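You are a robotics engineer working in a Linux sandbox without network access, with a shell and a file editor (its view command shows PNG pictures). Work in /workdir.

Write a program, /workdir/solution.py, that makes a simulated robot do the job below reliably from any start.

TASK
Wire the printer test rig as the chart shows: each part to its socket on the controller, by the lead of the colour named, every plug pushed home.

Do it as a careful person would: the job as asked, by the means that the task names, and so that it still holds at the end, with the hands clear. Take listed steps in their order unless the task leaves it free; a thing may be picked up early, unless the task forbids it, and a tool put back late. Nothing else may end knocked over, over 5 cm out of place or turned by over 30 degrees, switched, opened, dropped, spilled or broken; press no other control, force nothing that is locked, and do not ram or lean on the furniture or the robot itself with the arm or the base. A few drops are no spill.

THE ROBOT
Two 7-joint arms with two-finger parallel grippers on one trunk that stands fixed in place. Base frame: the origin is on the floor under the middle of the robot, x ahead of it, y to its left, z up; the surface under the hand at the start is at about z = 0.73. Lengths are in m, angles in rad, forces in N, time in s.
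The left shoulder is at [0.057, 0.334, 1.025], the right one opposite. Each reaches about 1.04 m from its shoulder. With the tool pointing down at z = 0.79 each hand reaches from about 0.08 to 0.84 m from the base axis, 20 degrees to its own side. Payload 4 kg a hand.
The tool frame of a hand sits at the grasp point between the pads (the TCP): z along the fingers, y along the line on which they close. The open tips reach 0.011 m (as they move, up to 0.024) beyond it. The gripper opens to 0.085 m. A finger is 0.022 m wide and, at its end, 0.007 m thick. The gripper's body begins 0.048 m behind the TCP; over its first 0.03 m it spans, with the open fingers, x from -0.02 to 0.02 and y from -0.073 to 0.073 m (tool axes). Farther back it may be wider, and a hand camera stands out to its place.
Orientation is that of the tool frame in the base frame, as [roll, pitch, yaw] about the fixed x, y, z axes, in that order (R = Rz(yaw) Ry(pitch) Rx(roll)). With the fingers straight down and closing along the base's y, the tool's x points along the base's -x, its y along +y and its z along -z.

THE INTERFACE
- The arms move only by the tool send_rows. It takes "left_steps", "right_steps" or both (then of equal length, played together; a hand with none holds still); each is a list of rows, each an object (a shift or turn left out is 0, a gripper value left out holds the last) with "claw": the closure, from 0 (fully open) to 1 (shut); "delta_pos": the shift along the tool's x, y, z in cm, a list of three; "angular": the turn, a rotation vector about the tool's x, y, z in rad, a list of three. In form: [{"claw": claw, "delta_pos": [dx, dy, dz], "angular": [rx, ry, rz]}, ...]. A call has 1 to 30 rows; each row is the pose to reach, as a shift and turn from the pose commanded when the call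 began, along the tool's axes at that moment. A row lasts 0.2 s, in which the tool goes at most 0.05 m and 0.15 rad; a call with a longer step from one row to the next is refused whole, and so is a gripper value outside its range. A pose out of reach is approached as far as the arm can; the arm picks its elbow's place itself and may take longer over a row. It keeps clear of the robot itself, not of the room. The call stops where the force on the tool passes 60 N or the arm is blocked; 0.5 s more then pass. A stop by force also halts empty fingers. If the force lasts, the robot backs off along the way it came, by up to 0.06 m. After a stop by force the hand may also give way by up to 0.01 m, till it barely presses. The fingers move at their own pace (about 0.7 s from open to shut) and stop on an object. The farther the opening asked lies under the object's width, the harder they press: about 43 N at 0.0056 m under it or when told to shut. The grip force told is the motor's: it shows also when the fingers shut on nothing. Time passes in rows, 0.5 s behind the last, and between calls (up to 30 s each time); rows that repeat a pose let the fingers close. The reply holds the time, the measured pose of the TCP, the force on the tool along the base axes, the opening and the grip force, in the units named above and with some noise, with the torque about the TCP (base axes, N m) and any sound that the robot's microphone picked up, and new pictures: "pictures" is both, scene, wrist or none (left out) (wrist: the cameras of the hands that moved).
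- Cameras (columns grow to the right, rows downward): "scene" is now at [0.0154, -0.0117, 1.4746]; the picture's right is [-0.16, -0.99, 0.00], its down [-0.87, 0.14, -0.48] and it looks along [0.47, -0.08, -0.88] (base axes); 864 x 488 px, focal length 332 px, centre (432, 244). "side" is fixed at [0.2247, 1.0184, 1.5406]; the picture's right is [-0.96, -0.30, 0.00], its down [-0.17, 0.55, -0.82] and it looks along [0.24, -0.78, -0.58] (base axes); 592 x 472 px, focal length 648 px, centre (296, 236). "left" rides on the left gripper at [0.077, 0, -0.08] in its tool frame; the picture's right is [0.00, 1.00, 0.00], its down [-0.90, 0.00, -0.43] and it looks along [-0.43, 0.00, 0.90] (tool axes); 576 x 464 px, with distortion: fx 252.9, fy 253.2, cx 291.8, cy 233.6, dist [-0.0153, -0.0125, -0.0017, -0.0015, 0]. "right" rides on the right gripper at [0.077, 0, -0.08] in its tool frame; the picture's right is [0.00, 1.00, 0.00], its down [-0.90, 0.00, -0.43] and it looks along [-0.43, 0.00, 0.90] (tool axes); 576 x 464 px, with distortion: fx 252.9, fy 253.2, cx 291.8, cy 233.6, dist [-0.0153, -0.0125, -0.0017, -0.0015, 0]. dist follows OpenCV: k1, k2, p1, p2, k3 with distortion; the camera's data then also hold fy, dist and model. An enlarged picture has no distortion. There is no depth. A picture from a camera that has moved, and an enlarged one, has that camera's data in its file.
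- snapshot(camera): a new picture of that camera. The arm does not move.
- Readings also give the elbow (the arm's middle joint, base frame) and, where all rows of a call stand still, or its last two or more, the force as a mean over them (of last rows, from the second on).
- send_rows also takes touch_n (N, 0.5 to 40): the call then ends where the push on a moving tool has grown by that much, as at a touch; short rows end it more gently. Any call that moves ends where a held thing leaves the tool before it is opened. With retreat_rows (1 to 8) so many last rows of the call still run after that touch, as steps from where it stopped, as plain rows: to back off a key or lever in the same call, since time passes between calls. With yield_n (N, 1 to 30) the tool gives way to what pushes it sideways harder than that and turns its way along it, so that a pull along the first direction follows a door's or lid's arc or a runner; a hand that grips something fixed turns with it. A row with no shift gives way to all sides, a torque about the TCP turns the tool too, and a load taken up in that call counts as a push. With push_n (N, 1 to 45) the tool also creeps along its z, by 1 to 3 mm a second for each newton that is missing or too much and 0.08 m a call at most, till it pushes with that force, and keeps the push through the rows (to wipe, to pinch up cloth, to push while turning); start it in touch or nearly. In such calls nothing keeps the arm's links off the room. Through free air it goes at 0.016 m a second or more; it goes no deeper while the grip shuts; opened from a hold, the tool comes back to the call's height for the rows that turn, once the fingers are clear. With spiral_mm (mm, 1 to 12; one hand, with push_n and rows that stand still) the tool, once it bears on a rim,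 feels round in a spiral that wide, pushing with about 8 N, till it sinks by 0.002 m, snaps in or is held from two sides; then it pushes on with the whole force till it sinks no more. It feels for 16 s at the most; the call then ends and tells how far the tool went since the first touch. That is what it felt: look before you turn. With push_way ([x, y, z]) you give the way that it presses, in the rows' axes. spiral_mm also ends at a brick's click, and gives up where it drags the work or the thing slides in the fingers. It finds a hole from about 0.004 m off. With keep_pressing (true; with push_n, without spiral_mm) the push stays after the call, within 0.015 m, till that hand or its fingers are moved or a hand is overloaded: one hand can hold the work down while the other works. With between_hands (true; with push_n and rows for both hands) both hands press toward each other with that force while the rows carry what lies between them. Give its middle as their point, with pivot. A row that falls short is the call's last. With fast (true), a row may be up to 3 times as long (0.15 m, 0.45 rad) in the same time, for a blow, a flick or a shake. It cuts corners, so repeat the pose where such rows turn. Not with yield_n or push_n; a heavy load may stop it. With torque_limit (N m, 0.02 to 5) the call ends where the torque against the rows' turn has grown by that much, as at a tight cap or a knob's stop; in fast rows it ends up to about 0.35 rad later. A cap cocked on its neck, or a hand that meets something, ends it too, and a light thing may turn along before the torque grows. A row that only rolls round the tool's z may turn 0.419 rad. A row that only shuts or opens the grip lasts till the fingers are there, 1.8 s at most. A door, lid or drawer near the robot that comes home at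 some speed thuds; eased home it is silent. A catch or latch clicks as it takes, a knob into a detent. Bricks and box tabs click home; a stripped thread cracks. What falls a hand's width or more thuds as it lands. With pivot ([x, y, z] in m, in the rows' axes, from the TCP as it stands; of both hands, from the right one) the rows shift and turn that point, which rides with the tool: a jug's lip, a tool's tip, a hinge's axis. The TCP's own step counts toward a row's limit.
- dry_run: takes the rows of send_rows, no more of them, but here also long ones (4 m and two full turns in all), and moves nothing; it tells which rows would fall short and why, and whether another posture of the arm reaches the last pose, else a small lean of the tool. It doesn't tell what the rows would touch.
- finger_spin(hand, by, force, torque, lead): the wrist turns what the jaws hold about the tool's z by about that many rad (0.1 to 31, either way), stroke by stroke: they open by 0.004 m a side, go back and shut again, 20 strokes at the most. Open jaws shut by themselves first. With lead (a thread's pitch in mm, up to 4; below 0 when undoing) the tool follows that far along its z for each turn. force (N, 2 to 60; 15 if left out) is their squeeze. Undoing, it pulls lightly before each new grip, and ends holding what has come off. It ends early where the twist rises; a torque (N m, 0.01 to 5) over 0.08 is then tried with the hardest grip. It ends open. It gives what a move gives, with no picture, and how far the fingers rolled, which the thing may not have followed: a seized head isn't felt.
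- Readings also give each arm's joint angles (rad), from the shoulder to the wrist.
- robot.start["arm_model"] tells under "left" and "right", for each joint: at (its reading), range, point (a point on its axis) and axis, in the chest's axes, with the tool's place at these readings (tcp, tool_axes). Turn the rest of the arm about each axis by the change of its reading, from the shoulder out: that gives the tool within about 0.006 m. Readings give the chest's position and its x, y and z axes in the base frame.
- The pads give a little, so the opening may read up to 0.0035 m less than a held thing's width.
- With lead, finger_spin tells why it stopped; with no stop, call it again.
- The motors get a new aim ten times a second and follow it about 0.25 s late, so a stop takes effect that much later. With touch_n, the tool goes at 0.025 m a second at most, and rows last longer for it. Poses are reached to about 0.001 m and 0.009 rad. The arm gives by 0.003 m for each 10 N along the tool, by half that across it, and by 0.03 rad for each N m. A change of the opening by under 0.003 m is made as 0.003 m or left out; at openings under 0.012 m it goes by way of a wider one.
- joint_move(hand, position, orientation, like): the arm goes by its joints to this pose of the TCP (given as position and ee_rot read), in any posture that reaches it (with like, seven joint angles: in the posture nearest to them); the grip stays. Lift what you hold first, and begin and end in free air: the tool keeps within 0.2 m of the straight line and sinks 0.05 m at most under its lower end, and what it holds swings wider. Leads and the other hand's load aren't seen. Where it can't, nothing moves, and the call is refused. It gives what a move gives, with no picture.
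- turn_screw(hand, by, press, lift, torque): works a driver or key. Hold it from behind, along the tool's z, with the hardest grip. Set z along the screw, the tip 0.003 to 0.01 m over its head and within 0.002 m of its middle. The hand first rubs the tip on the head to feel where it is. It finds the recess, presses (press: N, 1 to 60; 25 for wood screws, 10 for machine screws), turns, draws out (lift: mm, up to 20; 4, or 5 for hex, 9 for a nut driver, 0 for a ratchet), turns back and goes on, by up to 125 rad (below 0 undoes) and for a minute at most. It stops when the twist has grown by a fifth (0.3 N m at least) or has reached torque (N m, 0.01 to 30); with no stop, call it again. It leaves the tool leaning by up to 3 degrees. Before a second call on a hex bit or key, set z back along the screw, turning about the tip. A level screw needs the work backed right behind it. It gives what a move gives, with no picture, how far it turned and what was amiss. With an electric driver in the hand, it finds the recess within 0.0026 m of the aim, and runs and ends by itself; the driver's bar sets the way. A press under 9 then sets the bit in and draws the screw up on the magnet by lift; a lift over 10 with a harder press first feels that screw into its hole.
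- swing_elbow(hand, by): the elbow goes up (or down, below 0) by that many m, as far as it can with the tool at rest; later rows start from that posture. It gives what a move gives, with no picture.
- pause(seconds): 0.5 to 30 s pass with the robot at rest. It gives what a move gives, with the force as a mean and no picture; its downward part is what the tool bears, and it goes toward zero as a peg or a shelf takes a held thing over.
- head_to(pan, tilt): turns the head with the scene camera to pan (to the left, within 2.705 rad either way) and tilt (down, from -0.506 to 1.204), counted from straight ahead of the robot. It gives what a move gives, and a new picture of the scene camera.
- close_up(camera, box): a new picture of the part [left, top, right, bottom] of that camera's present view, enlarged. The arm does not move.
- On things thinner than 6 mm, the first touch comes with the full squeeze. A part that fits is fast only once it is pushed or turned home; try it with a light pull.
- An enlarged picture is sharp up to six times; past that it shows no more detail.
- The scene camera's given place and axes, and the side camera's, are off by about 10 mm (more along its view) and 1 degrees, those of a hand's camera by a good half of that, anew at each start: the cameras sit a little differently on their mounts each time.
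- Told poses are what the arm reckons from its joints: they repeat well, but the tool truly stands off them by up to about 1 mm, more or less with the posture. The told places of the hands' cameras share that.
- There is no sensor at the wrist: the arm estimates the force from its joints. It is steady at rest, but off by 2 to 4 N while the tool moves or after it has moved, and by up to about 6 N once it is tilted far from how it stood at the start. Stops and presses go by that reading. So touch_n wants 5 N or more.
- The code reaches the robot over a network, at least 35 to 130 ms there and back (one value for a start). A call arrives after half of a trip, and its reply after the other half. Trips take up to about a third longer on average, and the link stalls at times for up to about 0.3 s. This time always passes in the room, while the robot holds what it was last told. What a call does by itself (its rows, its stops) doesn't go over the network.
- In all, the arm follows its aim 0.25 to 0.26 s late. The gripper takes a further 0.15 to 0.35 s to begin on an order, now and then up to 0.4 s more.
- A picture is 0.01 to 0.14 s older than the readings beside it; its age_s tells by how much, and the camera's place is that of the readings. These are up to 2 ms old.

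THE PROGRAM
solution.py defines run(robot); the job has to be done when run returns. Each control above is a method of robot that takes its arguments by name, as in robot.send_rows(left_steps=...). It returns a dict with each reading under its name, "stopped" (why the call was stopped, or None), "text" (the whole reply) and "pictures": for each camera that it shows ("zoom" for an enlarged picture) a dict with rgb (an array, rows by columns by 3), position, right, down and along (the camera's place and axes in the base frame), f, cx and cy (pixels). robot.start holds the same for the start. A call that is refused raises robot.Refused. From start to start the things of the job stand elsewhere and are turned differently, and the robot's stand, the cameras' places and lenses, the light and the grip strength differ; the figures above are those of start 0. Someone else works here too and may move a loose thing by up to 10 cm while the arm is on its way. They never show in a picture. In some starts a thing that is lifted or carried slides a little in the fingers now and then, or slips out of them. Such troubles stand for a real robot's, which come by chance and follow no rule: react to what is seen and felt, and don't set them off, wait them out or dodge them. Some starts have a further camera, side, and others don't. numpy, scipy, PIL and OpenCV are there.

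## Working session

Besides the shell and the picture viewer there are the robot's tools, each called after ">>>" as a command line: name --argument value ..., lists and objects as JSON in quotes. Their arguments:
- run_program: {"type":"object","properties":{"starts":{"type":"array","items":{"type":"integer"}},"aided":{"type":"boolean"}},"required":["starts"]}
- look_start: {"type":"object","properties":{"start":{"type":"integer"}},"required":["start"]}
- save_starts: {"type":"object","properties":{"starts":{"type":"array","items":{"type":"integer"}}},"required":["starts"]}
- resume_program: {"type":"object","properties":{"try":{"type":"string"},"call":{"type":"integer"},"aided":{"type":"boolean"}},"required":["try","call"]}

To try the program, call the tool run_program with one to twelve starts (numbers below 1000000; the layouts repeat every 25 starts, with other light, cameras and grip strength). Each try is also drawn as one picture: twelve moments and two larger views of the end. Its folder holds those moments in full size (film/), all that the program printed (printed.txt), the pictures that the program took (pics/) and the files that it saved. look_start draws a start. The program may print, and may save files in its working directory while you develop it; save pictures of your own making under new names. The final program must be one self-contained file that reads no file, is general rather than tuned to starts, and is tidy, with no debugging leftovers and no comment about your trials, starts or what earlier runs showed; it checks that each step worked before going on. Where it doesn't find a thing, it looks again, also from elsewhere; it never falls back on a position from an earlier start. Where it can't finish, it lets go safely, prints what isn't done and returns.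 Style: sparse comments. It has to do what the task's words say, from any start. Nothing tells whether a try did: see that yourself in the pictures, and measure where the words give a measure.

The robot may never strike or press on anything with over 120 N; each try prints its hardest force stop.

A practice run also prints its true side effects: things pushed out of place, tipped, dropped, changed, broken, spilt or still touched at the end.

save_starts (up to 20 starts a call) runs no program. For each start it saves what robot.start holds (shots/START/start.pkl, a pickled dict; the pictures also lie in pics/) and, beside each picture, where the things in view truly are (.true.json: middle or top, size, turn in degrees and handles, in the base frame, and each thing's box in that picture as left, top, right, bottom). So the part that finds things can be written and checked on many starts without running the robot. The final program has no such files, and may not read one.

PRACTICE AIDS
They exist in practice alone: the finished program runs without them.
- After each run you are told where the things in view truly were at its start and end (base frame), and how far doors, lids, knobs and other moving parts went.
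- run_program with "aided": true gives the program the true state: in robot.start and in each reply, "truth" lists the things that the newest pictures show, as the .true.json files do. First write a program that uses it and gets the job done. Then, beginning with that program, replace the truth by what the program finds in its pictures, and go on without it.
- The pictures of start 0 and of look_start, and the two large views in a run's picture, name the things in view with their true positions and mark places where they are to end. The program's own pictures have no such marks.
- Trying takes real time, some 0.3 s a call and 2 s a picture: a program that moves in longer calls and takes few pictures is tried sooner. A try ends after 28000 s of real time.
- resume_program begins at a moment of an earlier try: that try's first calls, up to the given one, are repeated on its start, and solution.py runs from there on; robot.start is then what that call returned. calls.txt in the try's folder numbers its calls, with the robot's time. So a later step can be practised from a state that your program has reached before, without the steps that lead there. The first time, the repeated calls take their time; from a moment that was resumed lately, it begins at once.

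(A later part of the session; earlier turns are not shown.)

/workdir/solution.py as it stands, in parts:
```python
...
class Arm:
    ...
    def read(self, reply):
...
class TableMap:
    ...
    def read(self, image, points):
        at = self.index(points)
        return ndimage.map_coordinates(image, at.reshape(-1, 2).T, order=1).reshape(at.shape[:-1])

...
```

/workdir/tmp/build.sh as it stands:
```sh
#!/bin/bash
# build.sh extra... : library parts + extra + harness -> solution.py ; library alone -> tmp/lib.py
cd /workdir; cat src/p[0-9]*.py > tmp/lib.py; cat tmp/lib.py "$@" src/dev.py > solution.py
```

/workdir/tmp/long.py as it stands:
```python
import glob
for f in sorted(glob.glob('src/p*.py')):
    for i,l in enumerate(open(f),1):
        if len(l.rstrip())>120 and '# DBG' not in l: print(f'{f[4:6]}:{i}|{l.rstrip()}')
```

View /workdir/tmp/a.png

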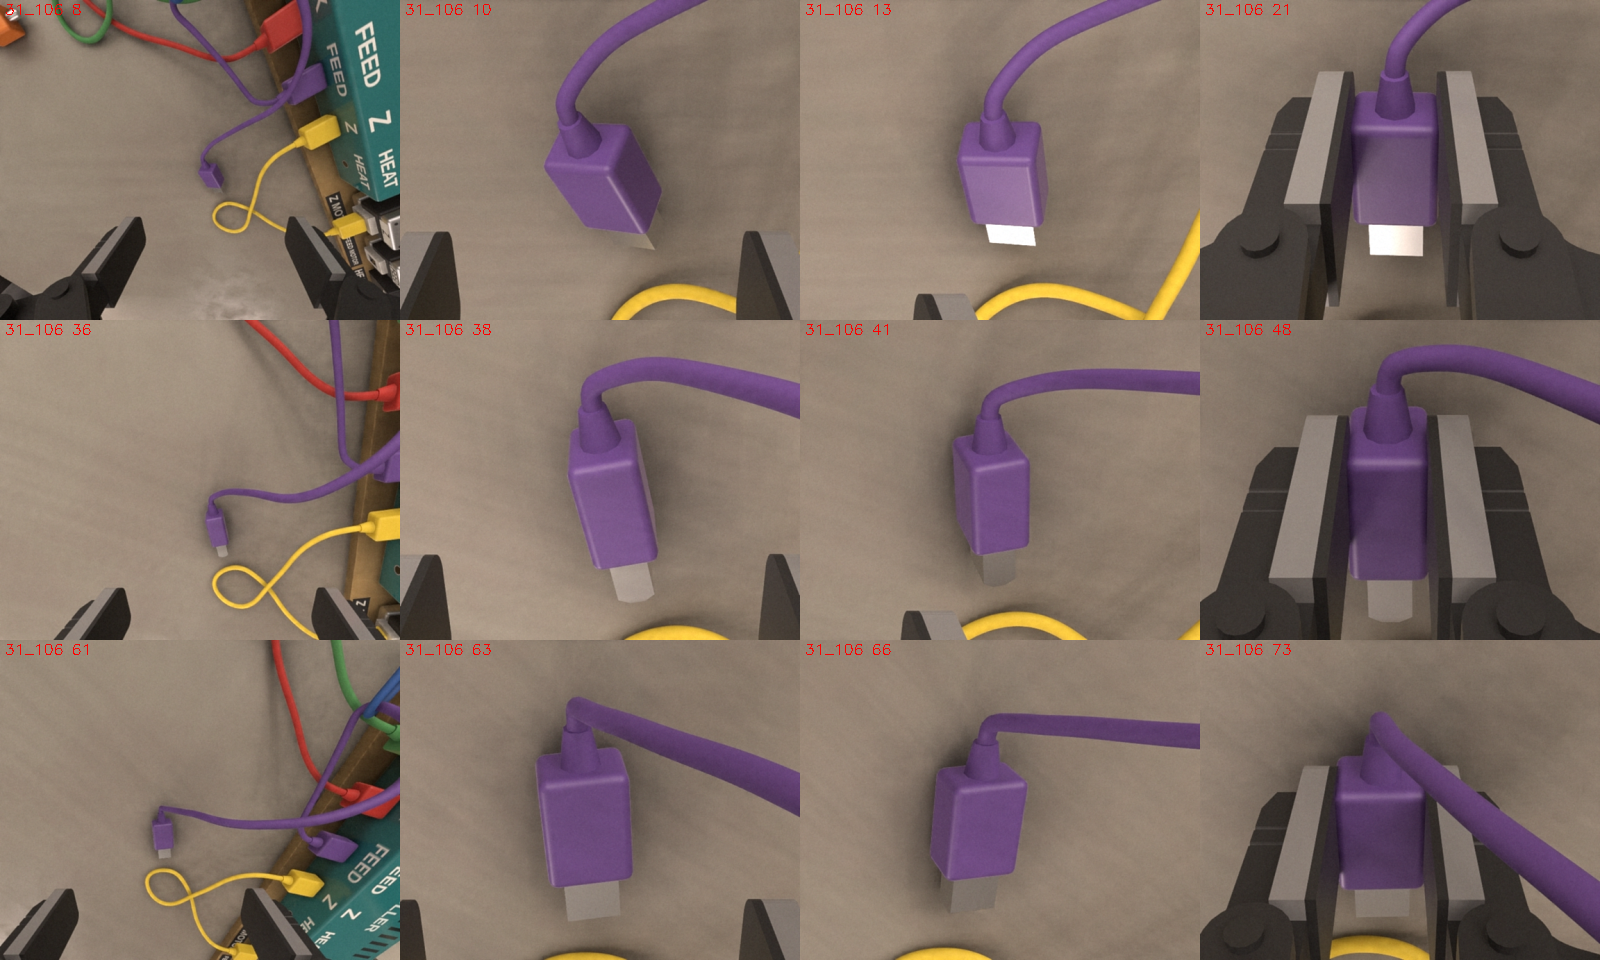

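```bash
cd /workdir; bash tmp/build.sh; python3 tmp/long.py; ls runs | sed 's/.*start//' | sort -n | uniq | tr '\n' ' '
```

```text
0 1 2 3 4 5 6 7 8 9 10 11 12 13 14 15 16 17 25 26 27 28 29 31 32 33 38 52 53 54 55 56 58 59 63 78 81 82 83 88 101 106 128 131 136 154 181 207 235 261 277 300 326 378 430 483 509 535 
```

>>> run_program --starts '[601,604,605,607,608,614,616,617]'

```text
start 601: the program ran to its end; ended at 1040 s after 693 calls; force stops 0; side effects: none; picture: runs/032_start601/film.png
truly, at the start (base frame, m): blue test lead middle [0.813, 0.081, 0.733]; blue lead plug middle [0.708, 0.076, 0.737], turned 72.0 degrees; blue lead plug middle [0.732, 0.148, 0.737], turned 72.0 degrees; red test lead middle [0.805, 0.012, 0.735]; red lead plug middle [0.747, -0.078, 0.737], turned 126.0 degrees; red lead plug middle [0.702, -0.017, 0.737], turned 126.0 degrees; green test lead middle [0.807, -0.346, 0.733]; green lead plug middle [0.704, -0.316, 0.737], turned 53.0 degrees; green lead plug middle [0.749, -0.255, 0.737], turned 53.0 degrees; yellow test lead middle [0.865, 0.31, 0.733]; yellow lead plug middle [0.782, 0.244, 0.737], turned 107.0 degrees; yellow lead plug middle [0.759, 0.317, 0.737], turned 107.0 degrees; purple test lead middle [0.784, 0.277, 0.74]; purple lead plug middle [0.693, 0.222, 0.737], turned 99.0 degrees; purple lead plug middle [0.681, 0.297, 0.737], turned 99.0 degrees; orange test lead middle [0.779, -0.188, 0.733]
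truly, at the end (base frame, m): blue test lead middle [0.698, -0.177, 0.755]; blue lead plug middle [0.622, -0.07, 0.762], turned 89.0 degrees; blue lead plug middle [0.622, -0.285, 0.758], turned 91.0 degrees; red test lead middle [0.702, -0.102, 0.745]; red lead plug middle [0.621, -0.215, 0.762], turned 91.0 degrees; red lead plug middle [0.621, 0.01, 0.762], turned 89.0 degrees; green test lead middle [0.705, -0.084, 0.749]; green lead plug middle [0.621, -0.03, 0.762], turned 90.0 degrees; green lead plug middle [0.621, -0.145, 0.762], turned 91.0 degrees; yellow test lead middle [0.703, 0.147, 0.748]; yellow lead plug middle [0.621, 0.205, 0.762], turned 89.0 degrees; yellow lead plug middle [0.621, 0.09, 0.762], turned 90.0 degrees; purple test lead middle [0.7, 0.164, 0.746]; purple lead plug middle [0.621, 0.05, 0.762], turned 90.0 degrees; purple lead plug middle [0.621, 0.275, 0.762], turned 88.0 degrees; orange test lead middle [0.699, 0.237, 0.756]
seated 12 proud 0 setbacks 0 steps 20

start 604: the program ran to its end; ended at 922 s after 606 calls; force stops 0; side effects: none; picture: runs/032_start604/film.png
truly, at the start (base frame, m): blue test lead middle [0.524, -0.006, 0.733]; blue lead plug middle [0.627, 0.013, 0.737], turned -100.0 degrees; blue lead plug middle [0.614, -0.062, 0.737], turned -100.0 degrees; red test lead middle [0.506, 0.14, 0.733]; red lead plug middle [0.614, 0.135, 0.737], turned -113.0 degrees; red lead plug middle [0.583, 0.066, 0.737], turned -112.0 degrees; green test lead middle [0.474, 0.348, 0.733]; green lead plug middle [0.572, 0.391, 0.737], turned -87.0 degrees; green lead plug middle [0.575, 0.315, 0.737], turned -87.0 degrees; yellow test lead middle [0.455, -0.304, 0.733]; yellow lead plug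 middle [0.558, -0.277, 0.737], turned -96.0 degrees; yellow lead plug middle [0.55, -0.352, 0.737], turned -96.0 degrees; purple test lead middle [0.517, -0.138, 0.733]; purple lead plug middle [0.62, -0.112, 0.737], turned -97.0 degrees; purple lead plug middle [0.611, -0.187, 0.737], turned -97.0 degrees; orange test lead middle [0.471, 0.186, 0.734]
truly, at the end (base frame, m): blue test lead middle [0.603, 0.227, 0.755]; blue lead plug middle [0.677, 0.12, 0.762], turned -91.0 degrees; blue lead plug middle [0.678, 0.335, 0.758], turned -90.0 degrees; red test lead middle [0.598, 0.153, 0.745]; red lead plug middle [0.68, 0.264, 0.762], turned -90.0 degrees; red lead plug middle [0.678, 0.04, 0.762], turned -92.0 degrees; green test lead middle [0.594, 0.134, 0.75]; green lead plug middle [0.679, 0.08, 0.762], turned -90.0 degrees; green lead plug middle [0.679, 0.194, 0.762], turned -90.0 degrees; yellow test lead middle [0.597, -0.098, 0.748]; yellow lead plug middle [0.679, -0.155, 0.762], turned -90.0 degrees; yellow lead plug middle [0.679, -0.04, 0.762], turned -90.0 degrees; purple test lead middle [0.6, -0.113, 0.744]; purple lead plug middle [0.679, 0.0, 0.762], turned -90.0 degrees; purple lead plug middle [0.679, -0.225, 0.762], turned -90.0 degrees; orange test lead middle [0.601, -0.188, 0.755]
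seated 12 proud 0 setbacks 0 steps 17

start 605: the program ran to its end; ended at 1027 s after 662 calls; force stops 0; side effects: none; picture: runs/032_start605/film.png
truly, at the start (base frame, m): blue test lead middle [0.52, -0.145, 0.733]; blue lead plug middle [0.609, -0.09, 0.737], turned -79.0 degrees; blue lead plug middle [0.623, -0.164, 0.737], turned -79.0 degrees; red test lead middle [0.523, -0.001, 0.734]; red lead plug middle [0.633, 0.013, 0.737], turned -101.0 degrees; red lead plug middle [0.61, -0.049, 0.737], turned -94.0 degrees; green test lead middle [0.514, 0.333, 0.733]; green lead plug middle [0.621, 0.336, 0.737], turned -109.0 degrees; green lead plug middle [0.596, 0.264, 0.737], turned -109.0 degrees; yellow test lead middle [0.518, -0.459, 0.733]; yellow lead plug middle [0.585, -0.376, 0.737], turned -60.0 degrees; yellow lead plug middle [0.623, -0.442, 0.737], turned -60.0 degrees; purple test lead middle [0.45, -0.182, 0.734]; purple lead plug middle [0.548, -0.139, 0.737], turned -87.0 degrees; purple lead plug middle [0.551, -0.215, 0.737], turned -88.0 degrees; orange test lead middle [0.499, 0.083, 0.733]
truly, at the end (base frame, m): blue test lead middle [0.603, 0.127, 0.755]; blue lead plug middle [0.678, 0.02, 0.762], turned -90.0 degrees; blue lead plug middle [0.678, 0.235, 0.758], turned -90.0 degrees; red test lead middle [0.599, 0.053, 0.744]; red lead plug middle [0.679, 0.165, 0.762], turned -90.0 degrees; red lead plug middle [0.679, -0.06, 0.762], turned -91.0 degrees; green test lead middle [0.594, 0.034, 0.749]; green lead plug middle [0.679, -0.02, 0.761], turned -90.0 degrees; green lead plug middle [0.679, 0.095, 0.762], turned -90.0 degrees; yellow test lead middle [0.597, -0.198, 0.748];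 yellow lead plug middle [0.679, -0.255, 0.762], turned -90.0 degrees; yellow lead plug middle [0.679, -0.14, 0.762], turned -90.0 degrees; purple test lead middle [0.599, -0.213, 0.745]; purple lead plug middle [0.679, -0.1, 0.762], turned -89.0 degrees; purple lead plug middle [0.679, -0.325, 0.762], turned -91.0 degrees; orange test lead middle [0.6, -0.287, 0.754]
seated 12 proud 0 setbacks 0 steps 20

start 607: the program ran to its end; ended at 968 s after 598 calls; force stops 0; side effects: none; picture: runs/032_start607/film.png
truly, at the start (base frame, m): blue test lead middle [0.498, -0.139, 0.733]; blue lead plug middle [0.599, -0.112, 0.737], turned -96.0 degrees; blue lead plug middle [0.591, -0.188, 0.737], turned -96.0 degrees; red test lead middle [0.512, -0.006, 0.733]; red lead plug middle [0.614, 0.028, 0.737], turned -93.0 degrees; red lead plug middle [0.61, -0.048, 0.737], turned -93.0 degrees; green test lead middle [0.425, 0.284, 0.733]; green lead plug middle [0.532, 0.287, 0.737], turned -109.0 degrees; green lead plug middle [0.507, 0.215, 0.737], turned -109.0 degrees; yellow test lead middle [0.469, -0.425, 0.733]; yellow lead plug middle [0.574, -0.409, 0.737], turned -102.0 degrees; yellow lead plug middle [0.558, -0.483, 0.737], turned -102.0 degrees; purple test lead middle [0.505, -0.259, 0.733]; purple lead plug middle [0.607, -0.29, 0.737], turned -128.0 degrees; purple lead plug middle [0.561, -0.35, 0.737], turned -128.0 degrees; orange test lead middle [0.421, 0.066, 0.733]
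truly, at the end (base frame, m): blue test lead middle [0.603, 0.127, 0.755]; blue lead plug middle [0.678, 0.02, 0.762], turned -90.0 degrees; blue lead plug middle [0.678, 0.235, 0.758], turned -90.0 degrees; red test lead middle [0.599, 0.052, 0.745]; red lead plug middle [0.68, 0.164, 0.762], turned -90.0 degrees; red lead plug middle [0.679, -0.06, 0.762], turned -90.0 degrees; green test lead middle [0.594, 0.034, 0.75]; green lead plug middle [0.679, -0.02, 0.762], turned -90.0 degrees; green lead plug middle [0.679, 0.094, 0.762], turned -89.0 degrees; yellow test lead middle [0.597, -0.198, 0.747]; yellow lead plug middle [0.679, -0.255, 0.762], turned -91.0 degrees; yellow lead plug middle [0.679, -0.14, 0.762], turned -90.0 degrees; purple test lead middle [0.6, -0.213, 0.744]; purple lead plug middle [0.679, -0.1, 0.762], turned -90.0 degrees; purple lead plug middle [0.679, -0.325, 0.762], turned -91.0 degrees; orange test lead middle [0.601, -0.287, 0.755]
seated 12 proud 0 setbacks 0 steps 17

start 608: the program ran to its end; ended at 1008 s after 651 calls; force stops 0; side effects: none; picture: runs/032_start608/film.png
truly, at the start (base frame, m): blue test lead middle [0.525, -0.141, 0.733]; blue lead plug middle [0.627, -0.115, 0.737], turned -96.0 degrees; blue lead plug middle [0.618, -0.19, 0.737], turned -96.0 degrees; red test lead middle [0.495, -0.017, 0.733]; red lead plug middle [0.599, 0.008, 0.737], turned -98.0 degrees; red lead plug middle [0.589, -0.068, 0.737], turned -97.0 degrees; green test lead middle [0.436, 0.297, 0.733]; green lead plug middle [0.542, 0.31, 0.737], turned -103.0 degrees; green lead plug middle [0.524, 0.236, 0.737], turned -103.0 degrees; yellow test lead middle [0.413, -0.366, 0.733]; yellow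 lead plug middle [0.52, -0.363, 0.737], turned -109.0 degrees; yellow lead plug middle [0.494, -0.435, 0.737], turned -109.0 degrees; purple test lead middle [0.44, -0.189, 0.734]; purple lead plug middle [0.538, -0.147, 0.737], turned -88.0 degrees; purple lead plug middle [0.541, -0.223, 0.737], turned -88.0 degrees; orange test lead middle [0.51, 0.081, 0.733]
truly, at the end (base frame, m): blue test lead middle [0.602, 0.128, 0.755]; blue lead plug middle [0.677, 0.02, 0.762], turned -91.0 degrees; blue lead plug middle [0.678, 0.235, 0.758], turned -90.0 degrees; red test lead middle [0.599, 0.052, 0.745]; red lead plug middle [0.68, 0.164, 0.762], turned -90.0 degrees; red lead plug middle [0.679, -0.06, 0.762], turned -90.0 degrees; green test lead middle [0.594, 0.034, 0.75]; green lead plug middle [0.679, -0.02, 0.762], turned -90.0 degrees; green lead plug middle [0.679, 0.094, 0.762], turned -90.0 degrees; yellow test lead middle [0.597, -0.198, 0.748]; yellow lead plug middle [0.679, -0.255, 0.762], turned -90.0 degrees; yellow lead plug middle [0.679, -0.14, 0.762], turned -90.0 degrees; purple test lead middle [0.599, -0.213, 0.744]; purple lead plug middle [0.679, -0.1, 0.762], turned -90.0 degrees; purple lead plug middle [0.679, -0.325, 0.762], turned -90.0 degrees; orange test lead middle [0.601, -0.287, 0.755]
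seated 12 proud 0 setbacks 0 steps 19

start 614: the program ran to its end; ended at 994 s after 645 calls; force stops 0; side effects: none; picture: runs/032_start614/film.png
truly, at the start (base frame, m): blue test lead middle [0.51, -0.166, 0.733]; blue lead plug middle [0.599, -0.11, 0.737], turned -79.0 degrees; blue lead plug middle [0.613, -0.185, 0.737], turned -79.0 degrees; red test lead middle [0.498, -0.02, 0.733]; red lead plug middle [0.59, 0.036, 0.737], turned -79.0 degrees; red lead plug middle [0.604, -0.039, 0.737], turned -79.0 degrees; green test lead middle [0.433, 0.131, 0.733]; green lead plug middle [0.507, 0.208, 0.737], turned -66.0 degrees; green lead plug middle [0.54, 0.139, 0.737], turned -64.0 degrees; yellow test lead middle [0.453, -0.414, 0.733]; yellow lead plug middle [0.558, -0.398, 0.737], turned -102.0 degrees; yellow lead plug middle [0.543, -0.472, 0.737], turned -102.0 degrees; purple test lead middle [0.474, -0.314, 0.733]; purple lead plug middle [0.548, -0.237, 0.737], turned -64.0 degrees; purple lead plug middle [0.581, -0.305, 0.737], turned -64.0 degrees; orange test lead middle [0.529, 0.154, 0.733]
truly, at the end (base frame, m): blue test lead middle [0.603, 0.127, 0.755]; blue lead plug middle [0.678, 0.02, 0.762], turned -90.0 degrees; blue lead plug middle [0.678, 0.235, 0.758], turned -89.0 degrees; red test lead middle [0.599, 0.053, 0.745]; red lead plug middle [0.679, 0.165, 0.762], turned -90.0 degrees; red lead plug middle [0.679, -0.06, 0.762], turned -91.0 degrees; green test lead middle [0.594, 0.034, 0.75]; green lead plug middle [0.679, -0.02, 0.762], turned -90.0 degrees; green lead plug middle [0.679, 0.095, 0.762], turned -90.0 degrees; yellow test lead middle [0.596, -0.199, 0.748]; yellow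 lead plug middle [0.679, -0.255, 0.762], turned -90.0 degrees; yellow lead plug middle [0.679, -0.14, 0.762], turned -89.0 degrees; purple test lead middle [0.599, -0.212, 0.745]; purple lead plug middle [0.679, -0.1, 0.762], turned -89.0 degrees; purple lead plug middle [0.679, -0.325, 0.762], turned -90.0 degrees; orange test lead middle [0.601, -0.288, 0.756]
seated 12 proud 0 setbacks 0 steps 19

start 616: the program ran to its end; ended at 952 s after 618 calls; force stops 0; side effects: none; picture: runs/032_start616/film.png
truly, at the start (base frame, m): blue test lead middle [0.508, -0.117, 0.733]; blue lead plug middle [0.605, -0.078, 0.737], turned -89.0 degrees; blue lead plug middle [0.607, -0.154, 0.737], turned -89.0 degrees; red test lead middle [0.507, 0.043, 0.733]; red lead plug middle [0.6, 0.097, 0.737], turned -81.0 degrees; red lead plug middle [0.612, 0.022, 0.737], turned -79.0 degrees; green test lead middle [0.509, 0.341, 0.733]; green lead plug middle [0.615, 0.333, 0.737], turned -115.0 degrees; green lead plug middle [0.583, 0.264, 0.737], turned -115.0 degrees; yellow test lead middle [0.498, -0.376, 0.733]; yellow lead plug middle [0.593, -0.328, 0.737], turned -84.0 degrees; yellow lead plug middle [0.601, -0.404, 0.737], turned -84.0 degrees; purple test lead middle [0.399, -0.147, 0.733]; purple lead plug middle [0.494, -0.098, 0.737], turned -84.0 degrees; purple lead plug middle [0.502, -0.174, 0.737], turned -84.0 degrees; orange test lead middle [0.424, 0.11, 0.733]
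truly, at the end (base frame, m): blue test lead middle [0.602, 0.177, 0.756]; blue lead plug middle [0.678, 0.07, 0.762], turned -90.0 degrees; blue lead plug middle [0.678, 0.285, 0.758], turned -90.0 degrees; red test lead middle [0.598, 0.102, 0.745]; red lead plug middle [0.678, 0.215, 0.762], turned -89.0 degrees; red lead plug middle [0.679, -0.01, 0.762], turned -90.0 degrees; green test lead middle [0.595, 0.083, 0.748]; green lead plug middle [0.679, 0.03, 0.762], turned -90.0 degrees; green lead plug middle [0.679, 0.145, 0.762], turned -89.0 degrees; yellow test lead middle [0.597, -0.148, 0.748]; yellow lead plug middle [0.679, -0.205, 0.762], turned -90.0 degrees; yellow lead plug middle [0.679, -0.09, 0.762], turned -90.0 degrees; purple test lead middle [0.599, -0.163, 0.744]; purple lead plug middle [0.679, -0.05, 0.762], turned -89.0 degrees; purple lead plug middle [0.679, -0.275, 0.762], turned -91.0 degrees; orange test lead middle [0.601, -0.238, 0.755]
seated 12 proud 0 setbacks 0 steps 18

start 617: the program ran to its end; ended at 1066 s after 674 calls; force stops 0; side effects: none; picture: runs/032_start617/film.png
truly, at the start (base frame, m): blue test lead middle [0.758, 0.087, 0.733]; blue lead plug middle [0.653, 0.096, 0.737], turned 64.0 degrees; blue lead plug middle [0.686, 0.164, 0.737], turned 64.0 degrees; red test lead middle [0.727, -0.005, 0.733]; red lead plug middle [0.625, -0.038, 0.737], turned 87.0 degrees; red lead plug middle [0.629, 0.038, 0.737], turned 87.0 degrees; green test lead middle [0.736, -0.27, 0.733]; green lead plug middle [0.65, -0.334, 0.737], turned 106.0 degrees; green lead plug middle [0.629, -0.261, 0.737], turned 106.0 degrees; yellow test lead middle [0.824, 0.369, 0.733]; yellow lead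 plug middle [0.72, 0.347, 0.737], turned 81.0 degrees; yellow lead plug middle [0.732, 0.422, 0.737], turned 81.0 degrees; purple test lead middle [0.761, 0.223, 0.733]; purple lead plug middle [0.654, 0.225, 0.737], turned 68.0 degrees; purple lead plug middle [0.682, 0.295, 0.737], turned 68.0 degrees; orange test lead middle [0.842, -0.006, 0.733]
truly, at the end (base frame, m): blue test lead middle [0.648, -0.128, 0.755]; blue lead plug middle [0.572, -0.02, 0.762], turned 90.0 degrees; blue lead plug middle [0.572, -0.235, 0.758], turned 90.0 degrees; red test lead middle [0.651, -0.053, 0.745]; red lead plug middle [0.571, -0.165, 0.762], turned 90.0 degrees; red lead plug middle [0.571, 0.06, 0.762], turned 89.0 degrees; green test lead middle [0.656, -0.035, 0.75]; green lead plug middle [0.571, 0.02, 0.762], turned 90.0 degrees; green lead plug middle [0.571, -0.095, 0.762], turned 90.0 degrees; yellow test lead middle [0.653, 0.198, 0.747]; yellow lead plug middle [0.571, 0.255, 0.762], turned 89.0 degrees; yellow lead plug middle [0.571, 0.14, 0.762], turned 90.0 degrees; purple test lead middle [0.65, 0.213, 0.744]; purple lead plug middle [0.571, 0.1, 0.762], turned 90.0 degrees; purple lead plug middle [0.571, 0.325, 0.762], turned 89.0 degrees; orange test lead middle [0.649, 0.288, 0.755]
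seated 12 proud 0 setbacks 0 steps 19
```

```bash
cd /workdir; cat tmp/final.sh; bash tmp/final.sh; cp -r src tmp/src_run32; wc -l solution.py; grep -c "DBG\|_tb\|pickle\|open(" solution.py; awk 'length>120' solution.py | wc -l; python3 -c "import ast;ast.parse(open('solution.py').read())"; grep -n "#" solution.py | grep -v "# -----"; grep -n "print(" solution.py; cat src/p2_fit.py src/p3_rig.py
```

```text
#!/bin/bash
cd /workdir; cat src/p[0-9]*.py | grep -v '# DBG' > "${1:-solution.py}"
1769 solution.py
0
0
311:# Rig frame: x into the sockets from the plane of their faces, y to the left of that, z up from the table.
1095:        cant = 0.7 * skew if abs(skew) > 0.35 else 0.0  # upright jaws would catch a plug on its edge by the corners
1736:            print(f'The hands could not be cleared: {trouble}')
1751:                print(f'Setback: {trouble}')
1763:            print(f'Not done: the {colour} lead is not {"home " * (socket in self.seated)}in the {socket.name} socket.')
1765:            print('All six leads are wired and every plug is home.')

# ---------------------------------------------------------------- outlines

def box_corners(xs, ys, zs):
    return np.array(list(itertools.product(xs, ys, zs)), float)


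def outline(view, parts, count=90):
    """Samples along the silhouette of convex parts: point indices, blend between them, and outward normals."""
    flat = [view.project(p) for p in parts]
    hulls = [cv2.convexHull(f.astype(np.float32), returnPoints=False)[:, 0] for f in flat]
    total = sum(cv2.arcLength(f[h].astype(np.float32), True) for f, h in zip(flat, hulls))
    out, offset = [], 0
    for n, (f, hull) in enumerate(zip(flat, hulls)):
        edges = np.roll(f[hull], -1, 0) - f[hull]
        lengths = np.linalg.norm(edges, axis=1)
        ends = np.cumsum(lengths)
        at = np.arange(0, ends[-1], total / count)
        k = np.searchsorted(ends, at, side='right')
        blend = 1 - (ends[k] - at) / lengths[k]
        points = f[hull][k] + blend[:, None] * edges[k]
        normals = edges[k][:, ::-1] * [1, -1] / lengths[k, None]
        normals *= np.sign(np.sum(normals * (points - f.mean(0)), 1))[:, None]
        free = np.ones(len(at), bool)
        for m, (g, other) in enumerate(zip(flat, hulls)):
            if m != n:
                shape = g[other].astype(np.float32)
                free &= [cv2.pointPolygonTest(shape, tuple(p), True) < -total / count / 2 for p in points.tolist()]
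        out.append((offset + hull[k][free], offset + np.roll(hull, -1)[k][free], blend[free, None], normals[free]))
        offset += len(f)
    return [np.concatenate(column) for column in zip(*out)]


def fit_outline(sights, place, start, spread, searches, skip=None):
    """Fits place(x), a list of convex point clouds, to the edges of soft masks in (view, mask) pairs.

    Edges that face the picture direction `skip` are left out. Returns x and the share of the outline found.
    """
    start, spread = np.asarray(start, float), np.asarray(spread, float)
    moved, share = np.zeros(len(start)), 0.0
    for search in searches:
        x = start + spread * moved
        parts = place(x)
        clouds = [np.vstack(parts)] + [np.vstack(place(x + d)) for d in np.diag(spread * 1e-3)]
        rows, gaps, weights = [], [], []
        for view, mask in sights:
            samples = outline(view, parts)
            a, b, blend, normals = samples if skip is None else [c[samples[3] @ skip < 0.7] for c in samples]
            uv = [view.project(c[a] * (1 - blend) + c[b] * blend) for c in clouds]
            scale = view.f / ((clouds[0].mean(0) - view.position) @ view.axes[:, 2])
            offsets = np.linspace(-1, 1, 41) * max(search * scale, 4)
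            line = (uv[0][:, None] + offsets[:, None] * normals[:, None]).astype(np.float32)
            profile = cv2.remap(mask, line, None, cv2.INTER_LINEAR, borderMode=cv2.BORDER_REPLICATE) - 0.5
            falls = (profile[:, :-1] > 0) & (profile[:, 1:] <= 0)
            drop = np.maximum(profile[:, :-1] - profile[:, 1:], 1e-6)
            cross = offsets[:-1] + (offsets[1] - offsets[0]) * profile[:, :-1] / drop
            nearest = np.argmin(np.where(falls, np.abs(cross), np.inf), 1)
            gap = cross[np.arange(len(a)), nearest] / scale
            found = falls.any(1)
            rows.append(np.column_stack([np.sum((w - uv[0]) * normals, 1) for w in uv[1:]]) * 1e3 / scale)
            gaps.append(np.where(found, gap, 0))
            weights.append(found / (1 + (gap / (0.4 * search)) ** 2))
        rows, gaps, weights = np.vstack(rows), np.concatenate(gaps), np.concatenate(weights)
        share = float(np.mean(weights))
        scaled = rows.T * weights / search ** 2
        moved += np.linalg.solve(scaled @ rows + np.eye(len(x)), scaled @ gaps - moved)
    return start + spread * moved, share


# ---------------------------------------------------------------- the rig
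# Rig frame: x into the sockets from the plane of their faces, y to the left of that, z up from the table.

Socket = namedtuple('Socket', 'name y z round')

WIRING = {
    'blue': (Socket('fan', 0.315, 0.028, True), Socket('controller FAN', 0.1, 0.032, True)),
    'red': (Socket('X motor', 0.245, 0.032, False), Socket('controller X', 0.02, 0.032, False)),
    'green': (Socket('Y motor', 0.175, 0.032, False), Socket('controller Y', 0.06, 0.032, False)),
    'yellow': (Socket('controller Z', -0.06, 0.032, False), Socket('Z motor', -0.175, 0.032, False)),
    'purple': (Socket('controller FEED', -0.02, 0.032, False), Socket('feed motor', -0.245, 0.032, False)),
    'orange': (Socket('controller HEAT', -0.1, 0.032, True), Socket('heater', -0.315, 0.028, True)),
}
SOCKETS = [s for pair in WIRING.values() for s in pair]
HOLES = np.array([[0, s.y, s.z] for s in SOCKETS])
CONTROLLER = box_corners((0, 0.077), (-0.126, 0.126), (0.012, 0.062))
HEATER_SOCK = np.array([0.027, -0.315, 0.077])


class Rig:
    def __init__(self, x, y, heading, z=TABLE):
        self.origin, self.heading, self.axes = np.array([x, y, z]), heading, turned(heading)

    def world(self, points):
        return np.asarray(points) @ self.axes.T + self.origin

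    def local(self, points):
        return (np.asarray(points) - self.origin) @ self.axes


def seen_at(view, rig, point, z):
    """The point at height z that the view shows at the same pixel as this one."""
    return rig.local(view.cast(view.project(rig.world(point)), TABLE + z))


def grid(xs, ys, zs):
    return np.stack(np.meshgrid(xs, ys, zs, indexing='ij'), -1).squeeze()


def balanced(view):
    """The picture with the colour cast of its commonest near-grey, the table, taken out."""
    image = cv2.GaussianBlur(view.rgb.astype(np.float32), (0, 0), 0.8)
    pixels = image[::6, ::6].reshape(-1, 3) + 1
    pixels = pixels[pixels[:, 1] > 0.4 * np.percentile(pixels[:, 1], 90)]
    tints, cast = np.log(pixels / pixels[:, 1:2]), np.zeros(3)
    for width in (0.25, 0.15, 0.1, 0.07):
        cast = np.average(tints, 0, np.exp(-np.sum((tints - cast) ** 2, 1) / (2 * width ** 2)) + 1e-12)
    return image / np.exp(cast).astype(np.float32)


def teal_mask(view):
    r, g, b = balanced(view).transpose(2, 0, 1)
    return np.clip((np.minimum(g, b) - r - 1.5 * np.maximum(b - 1.25 * g, 0)) / (g + 25) / 0.34, 0, 1)


def fit_controller(view, rig, spread, searches):
    place = lambda x: [Rig(*x).world(CONTROLLER)]
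    start = [*rig.origin[:2], rig.heading, TABLE]
    x, share = fit_outline([(view, teal_mask(view))], place, start, spread, searches, skip=(0, 1))
    return Rig(*x), share


def spot_rig(view):
    """The rig as the scene camera shows it: the teal controller, with the heater's red sock at its right."""
    cell = 0.002
    plane = grid(np.arange(0.2, 1.05, cell), np.arange(-0.7, 0.7, cell), [TABLE + 0.062])
    teal = (view.sample(plane, teal_mask(view)) > 0.5).astype(np.uint8)
    teal = cv2.morphologyEx(teal, cv2.MORPH_CLOSE, np.ones((5, 5)))
    teal = cv2.morphologyEx(teal, cv2.MORPH_OPEN, np.ones((15, 15)))
    r, g, b = balanced(view).transpose(2, 0, 1)
    red = (r > 1.4 * np.maximum(g, b) + 10).astype(np.float32)
    best, best_score = None, 0.6
    for contour in cv2.findContours(teal, cv2.RETR_EXTERNAL, cv2.CHAIN_APPROX_SIMPLE)[0]:
        corners = cv2.boxPoints(cv2.minAreaRect(contour))[:, ::-1] * cell + plane[0, 0, :2]
        short, long = sorted((corners[1] - corners[0], corners[2] - corners[1]), key=np.linalg.norm)
        if not 0.21 < np.linalg.norm(long) < 0.32:
            continue
        away = short / np.linalg.norm(short) * np.sign(short @ (corners.mean(0) - view.position[:2]))
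        top = corners.mean(0) + away * (np.linalg.norm(short) - 0.077) / 2
        for inward in (away, -away):
            rig = Rig(*(top - inward * 0.0385), np.arctan2(inward[1], inward[0]))
            rig, share = fit_controller(view, rig, [0.1, 0.1, 0.2, 0.1], [0.03, 0.03, 0.02, 0.02, 0.01, 0.006, 0.004])
            around = np.arange(-0.02, 0.02, cell)
            sock = view.sample(rig.world(HEATER_SOCK + grid(around, around, [0])), red).mean()
            if share + min(3 * sock, 0.6) > best_score:
                best, best_score = rig, share + min(3 * sock, 0.6)
    return best


def socket_scores(view, rig, socket, reach, cell=0.00025):
    """How much the face looks like this socket, at offsets (y, z) up to `reach` from where it should be."""
    ticks = [np.arange(-round(half / cell), round(half / cell) + 1) * cell for half in (0.0095, 0.0075)]
    y, z = np.meshgrid(*ticks, indexing='ij')
    if socket.round:
        from_hole = np.hypot(y, z) - 0.003
    else:
        from_hole = np.maximum(np.abs(y) - 0.00625, np.abs(z) - 0.0045)
    around = 0.45 if abs(socket.y) < 0.126 else 0.1 if socket.round else 1.1
    template = np.interp(from_hole, np.array([-0.3, 0.3, 0.6, 1.2]) * 1e-3, [0, 1, 1, around]).astype(np.float32)
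    extra = round(reach / cell)
    ys, zs = (np.arange(-(n // 2) - extra, n // 2 + extra + 1) * cell for n in template.shape)
    points = rig.world(grid([0], socket.y + ys, socket.z + zs))
    patch = view.sample(points)[..., 1].astype(np.float32)
    scores = cv2.matchTemplate(patch, template, cv2.TM_CCOEFF_NORMED)
    outside = cv2.matchTemplate((~view.covers(points)).astype(np.float32), np.ones_like(template), cv2.TM_CCORR)
    return np.where(outside < 0.5, np.nan_to_num(scores), 0).astype(np.float32)


def find_socket(view, rig, socket, reach):
    """The point of the face plane, in the rig frame, at which the socket is seen; None if it is not."""
    scores = socket_scores(view, rig, socket, reach)
    peak = np.array(np.unravel_index(scores.argmax(), scores.shape))
    if scores.max() < 0.6 or peak.min() == 0 or peak.max() == len(scores) - 1:
        return None
    top = np.maximum(scores - scores.max() + 0.05, 0)
    offset = (np.array(ndimage.center_of_mass(top)) / (len(scores) - 1) * 2 - 1) * reach
    return np.array([0, socket.y + offset[0], socket.z + offset[1]])


def snap_to_sockets(view, rig):
    """The rig as a hand camera shows it: moved onto the controller, then so that its row of sockets matches best."""
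    rig, _ = fit_controller(view, rig, [0.2, 0.2, 0.3, 0], np.geomspace(0.08, 0.004, 10))
    reach, cell = 0.06, 0.0005
    steps = np.arange(-0.036, 0.0361, 0.0015)
    shifts, eye, total = grid(steps, steps, steps).reshape(-1, 3), rig.local(view.position), 0
    for socket, hole in zip(SOCKETS, HOLES):
        scores = cv2.dilate(np.maximum(socket_scores(view, rig, socket, reach, cell), 0) ** 2, np.ones((11, 11)))
        rays = shifts + hole - eye
        at = ((eye - rays * eye[0] / rays[:, :1] - hole)[:, 1:] + reach) / cell
        total = total + ndimage.map_coordinates(cv2.GaussianBlur(scores, (0, 0), 3), at.T, order=1)
    x, y, z = rig.world(shifts[np.argmax(total - 200 * shifts[:, 2] ** 2)])
    return Rig(x, y, rig.heading, z)


def adjust(rig, arms, views, reach):
    """Fits the rig's place and the mounts of the hand cameras to the sockets seen in (arm, view) pairs.

    Returns the rig, and for each arm the number of sightings that agree with it.
    """
    seen = []
    for arm, view in views:
        found = [(hole, find_socket(view, rig, s, reach)) for s, hole in zip(SOCKETS, HOLES)]
        seen.append([(hole, view.project(rig.world(p))) for hole, p in found if p is not None])

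    def misfit(x):
        mounts = dict(zip(arms, x[3:].reshape(-1, 6)))
        out = [x[3:] / np.tile([0.01] * 3 + [0.005] * 3, len(arms)) * 0.5, (x[:3] - start[:3]) / [0.05, 0.05, 0.1]]
        for (arm, view), pairs in zip(views, seen):
            view.remount(mounts[arm])
            for point, pixel in pairs:
                point = Rig(*x[:3]).world(point)
                out.append((view.project(point) - pixel) / view.f * np.linalg.norm(point - view.position) / 0.0005)
        return np.concatenate(out)

    start = np.concatenate([rig.origin[:2], [rig.heading], *(arm.mount for arm in arms)])
    x = least_squares(misfit, start, loss='soft_l1', x_scale=0.01).x
    gaps = np.linalg.norm(misfit(x)[len(x):].reshape(-1, 2), axis=1) * 0.0005
    owners = [arm for (arm, _), pairs in zip(views, seen) for _ in pairs]
    for arm, mount in zip(arms, x[3:].reshape(-1, 6)):
        arm.mount = mount
    return Rig(*x[:3]), [sum(gap < 0.0015 for gap, owner in zip(gaps, owners) if owner is arm) for arm in arms]
```

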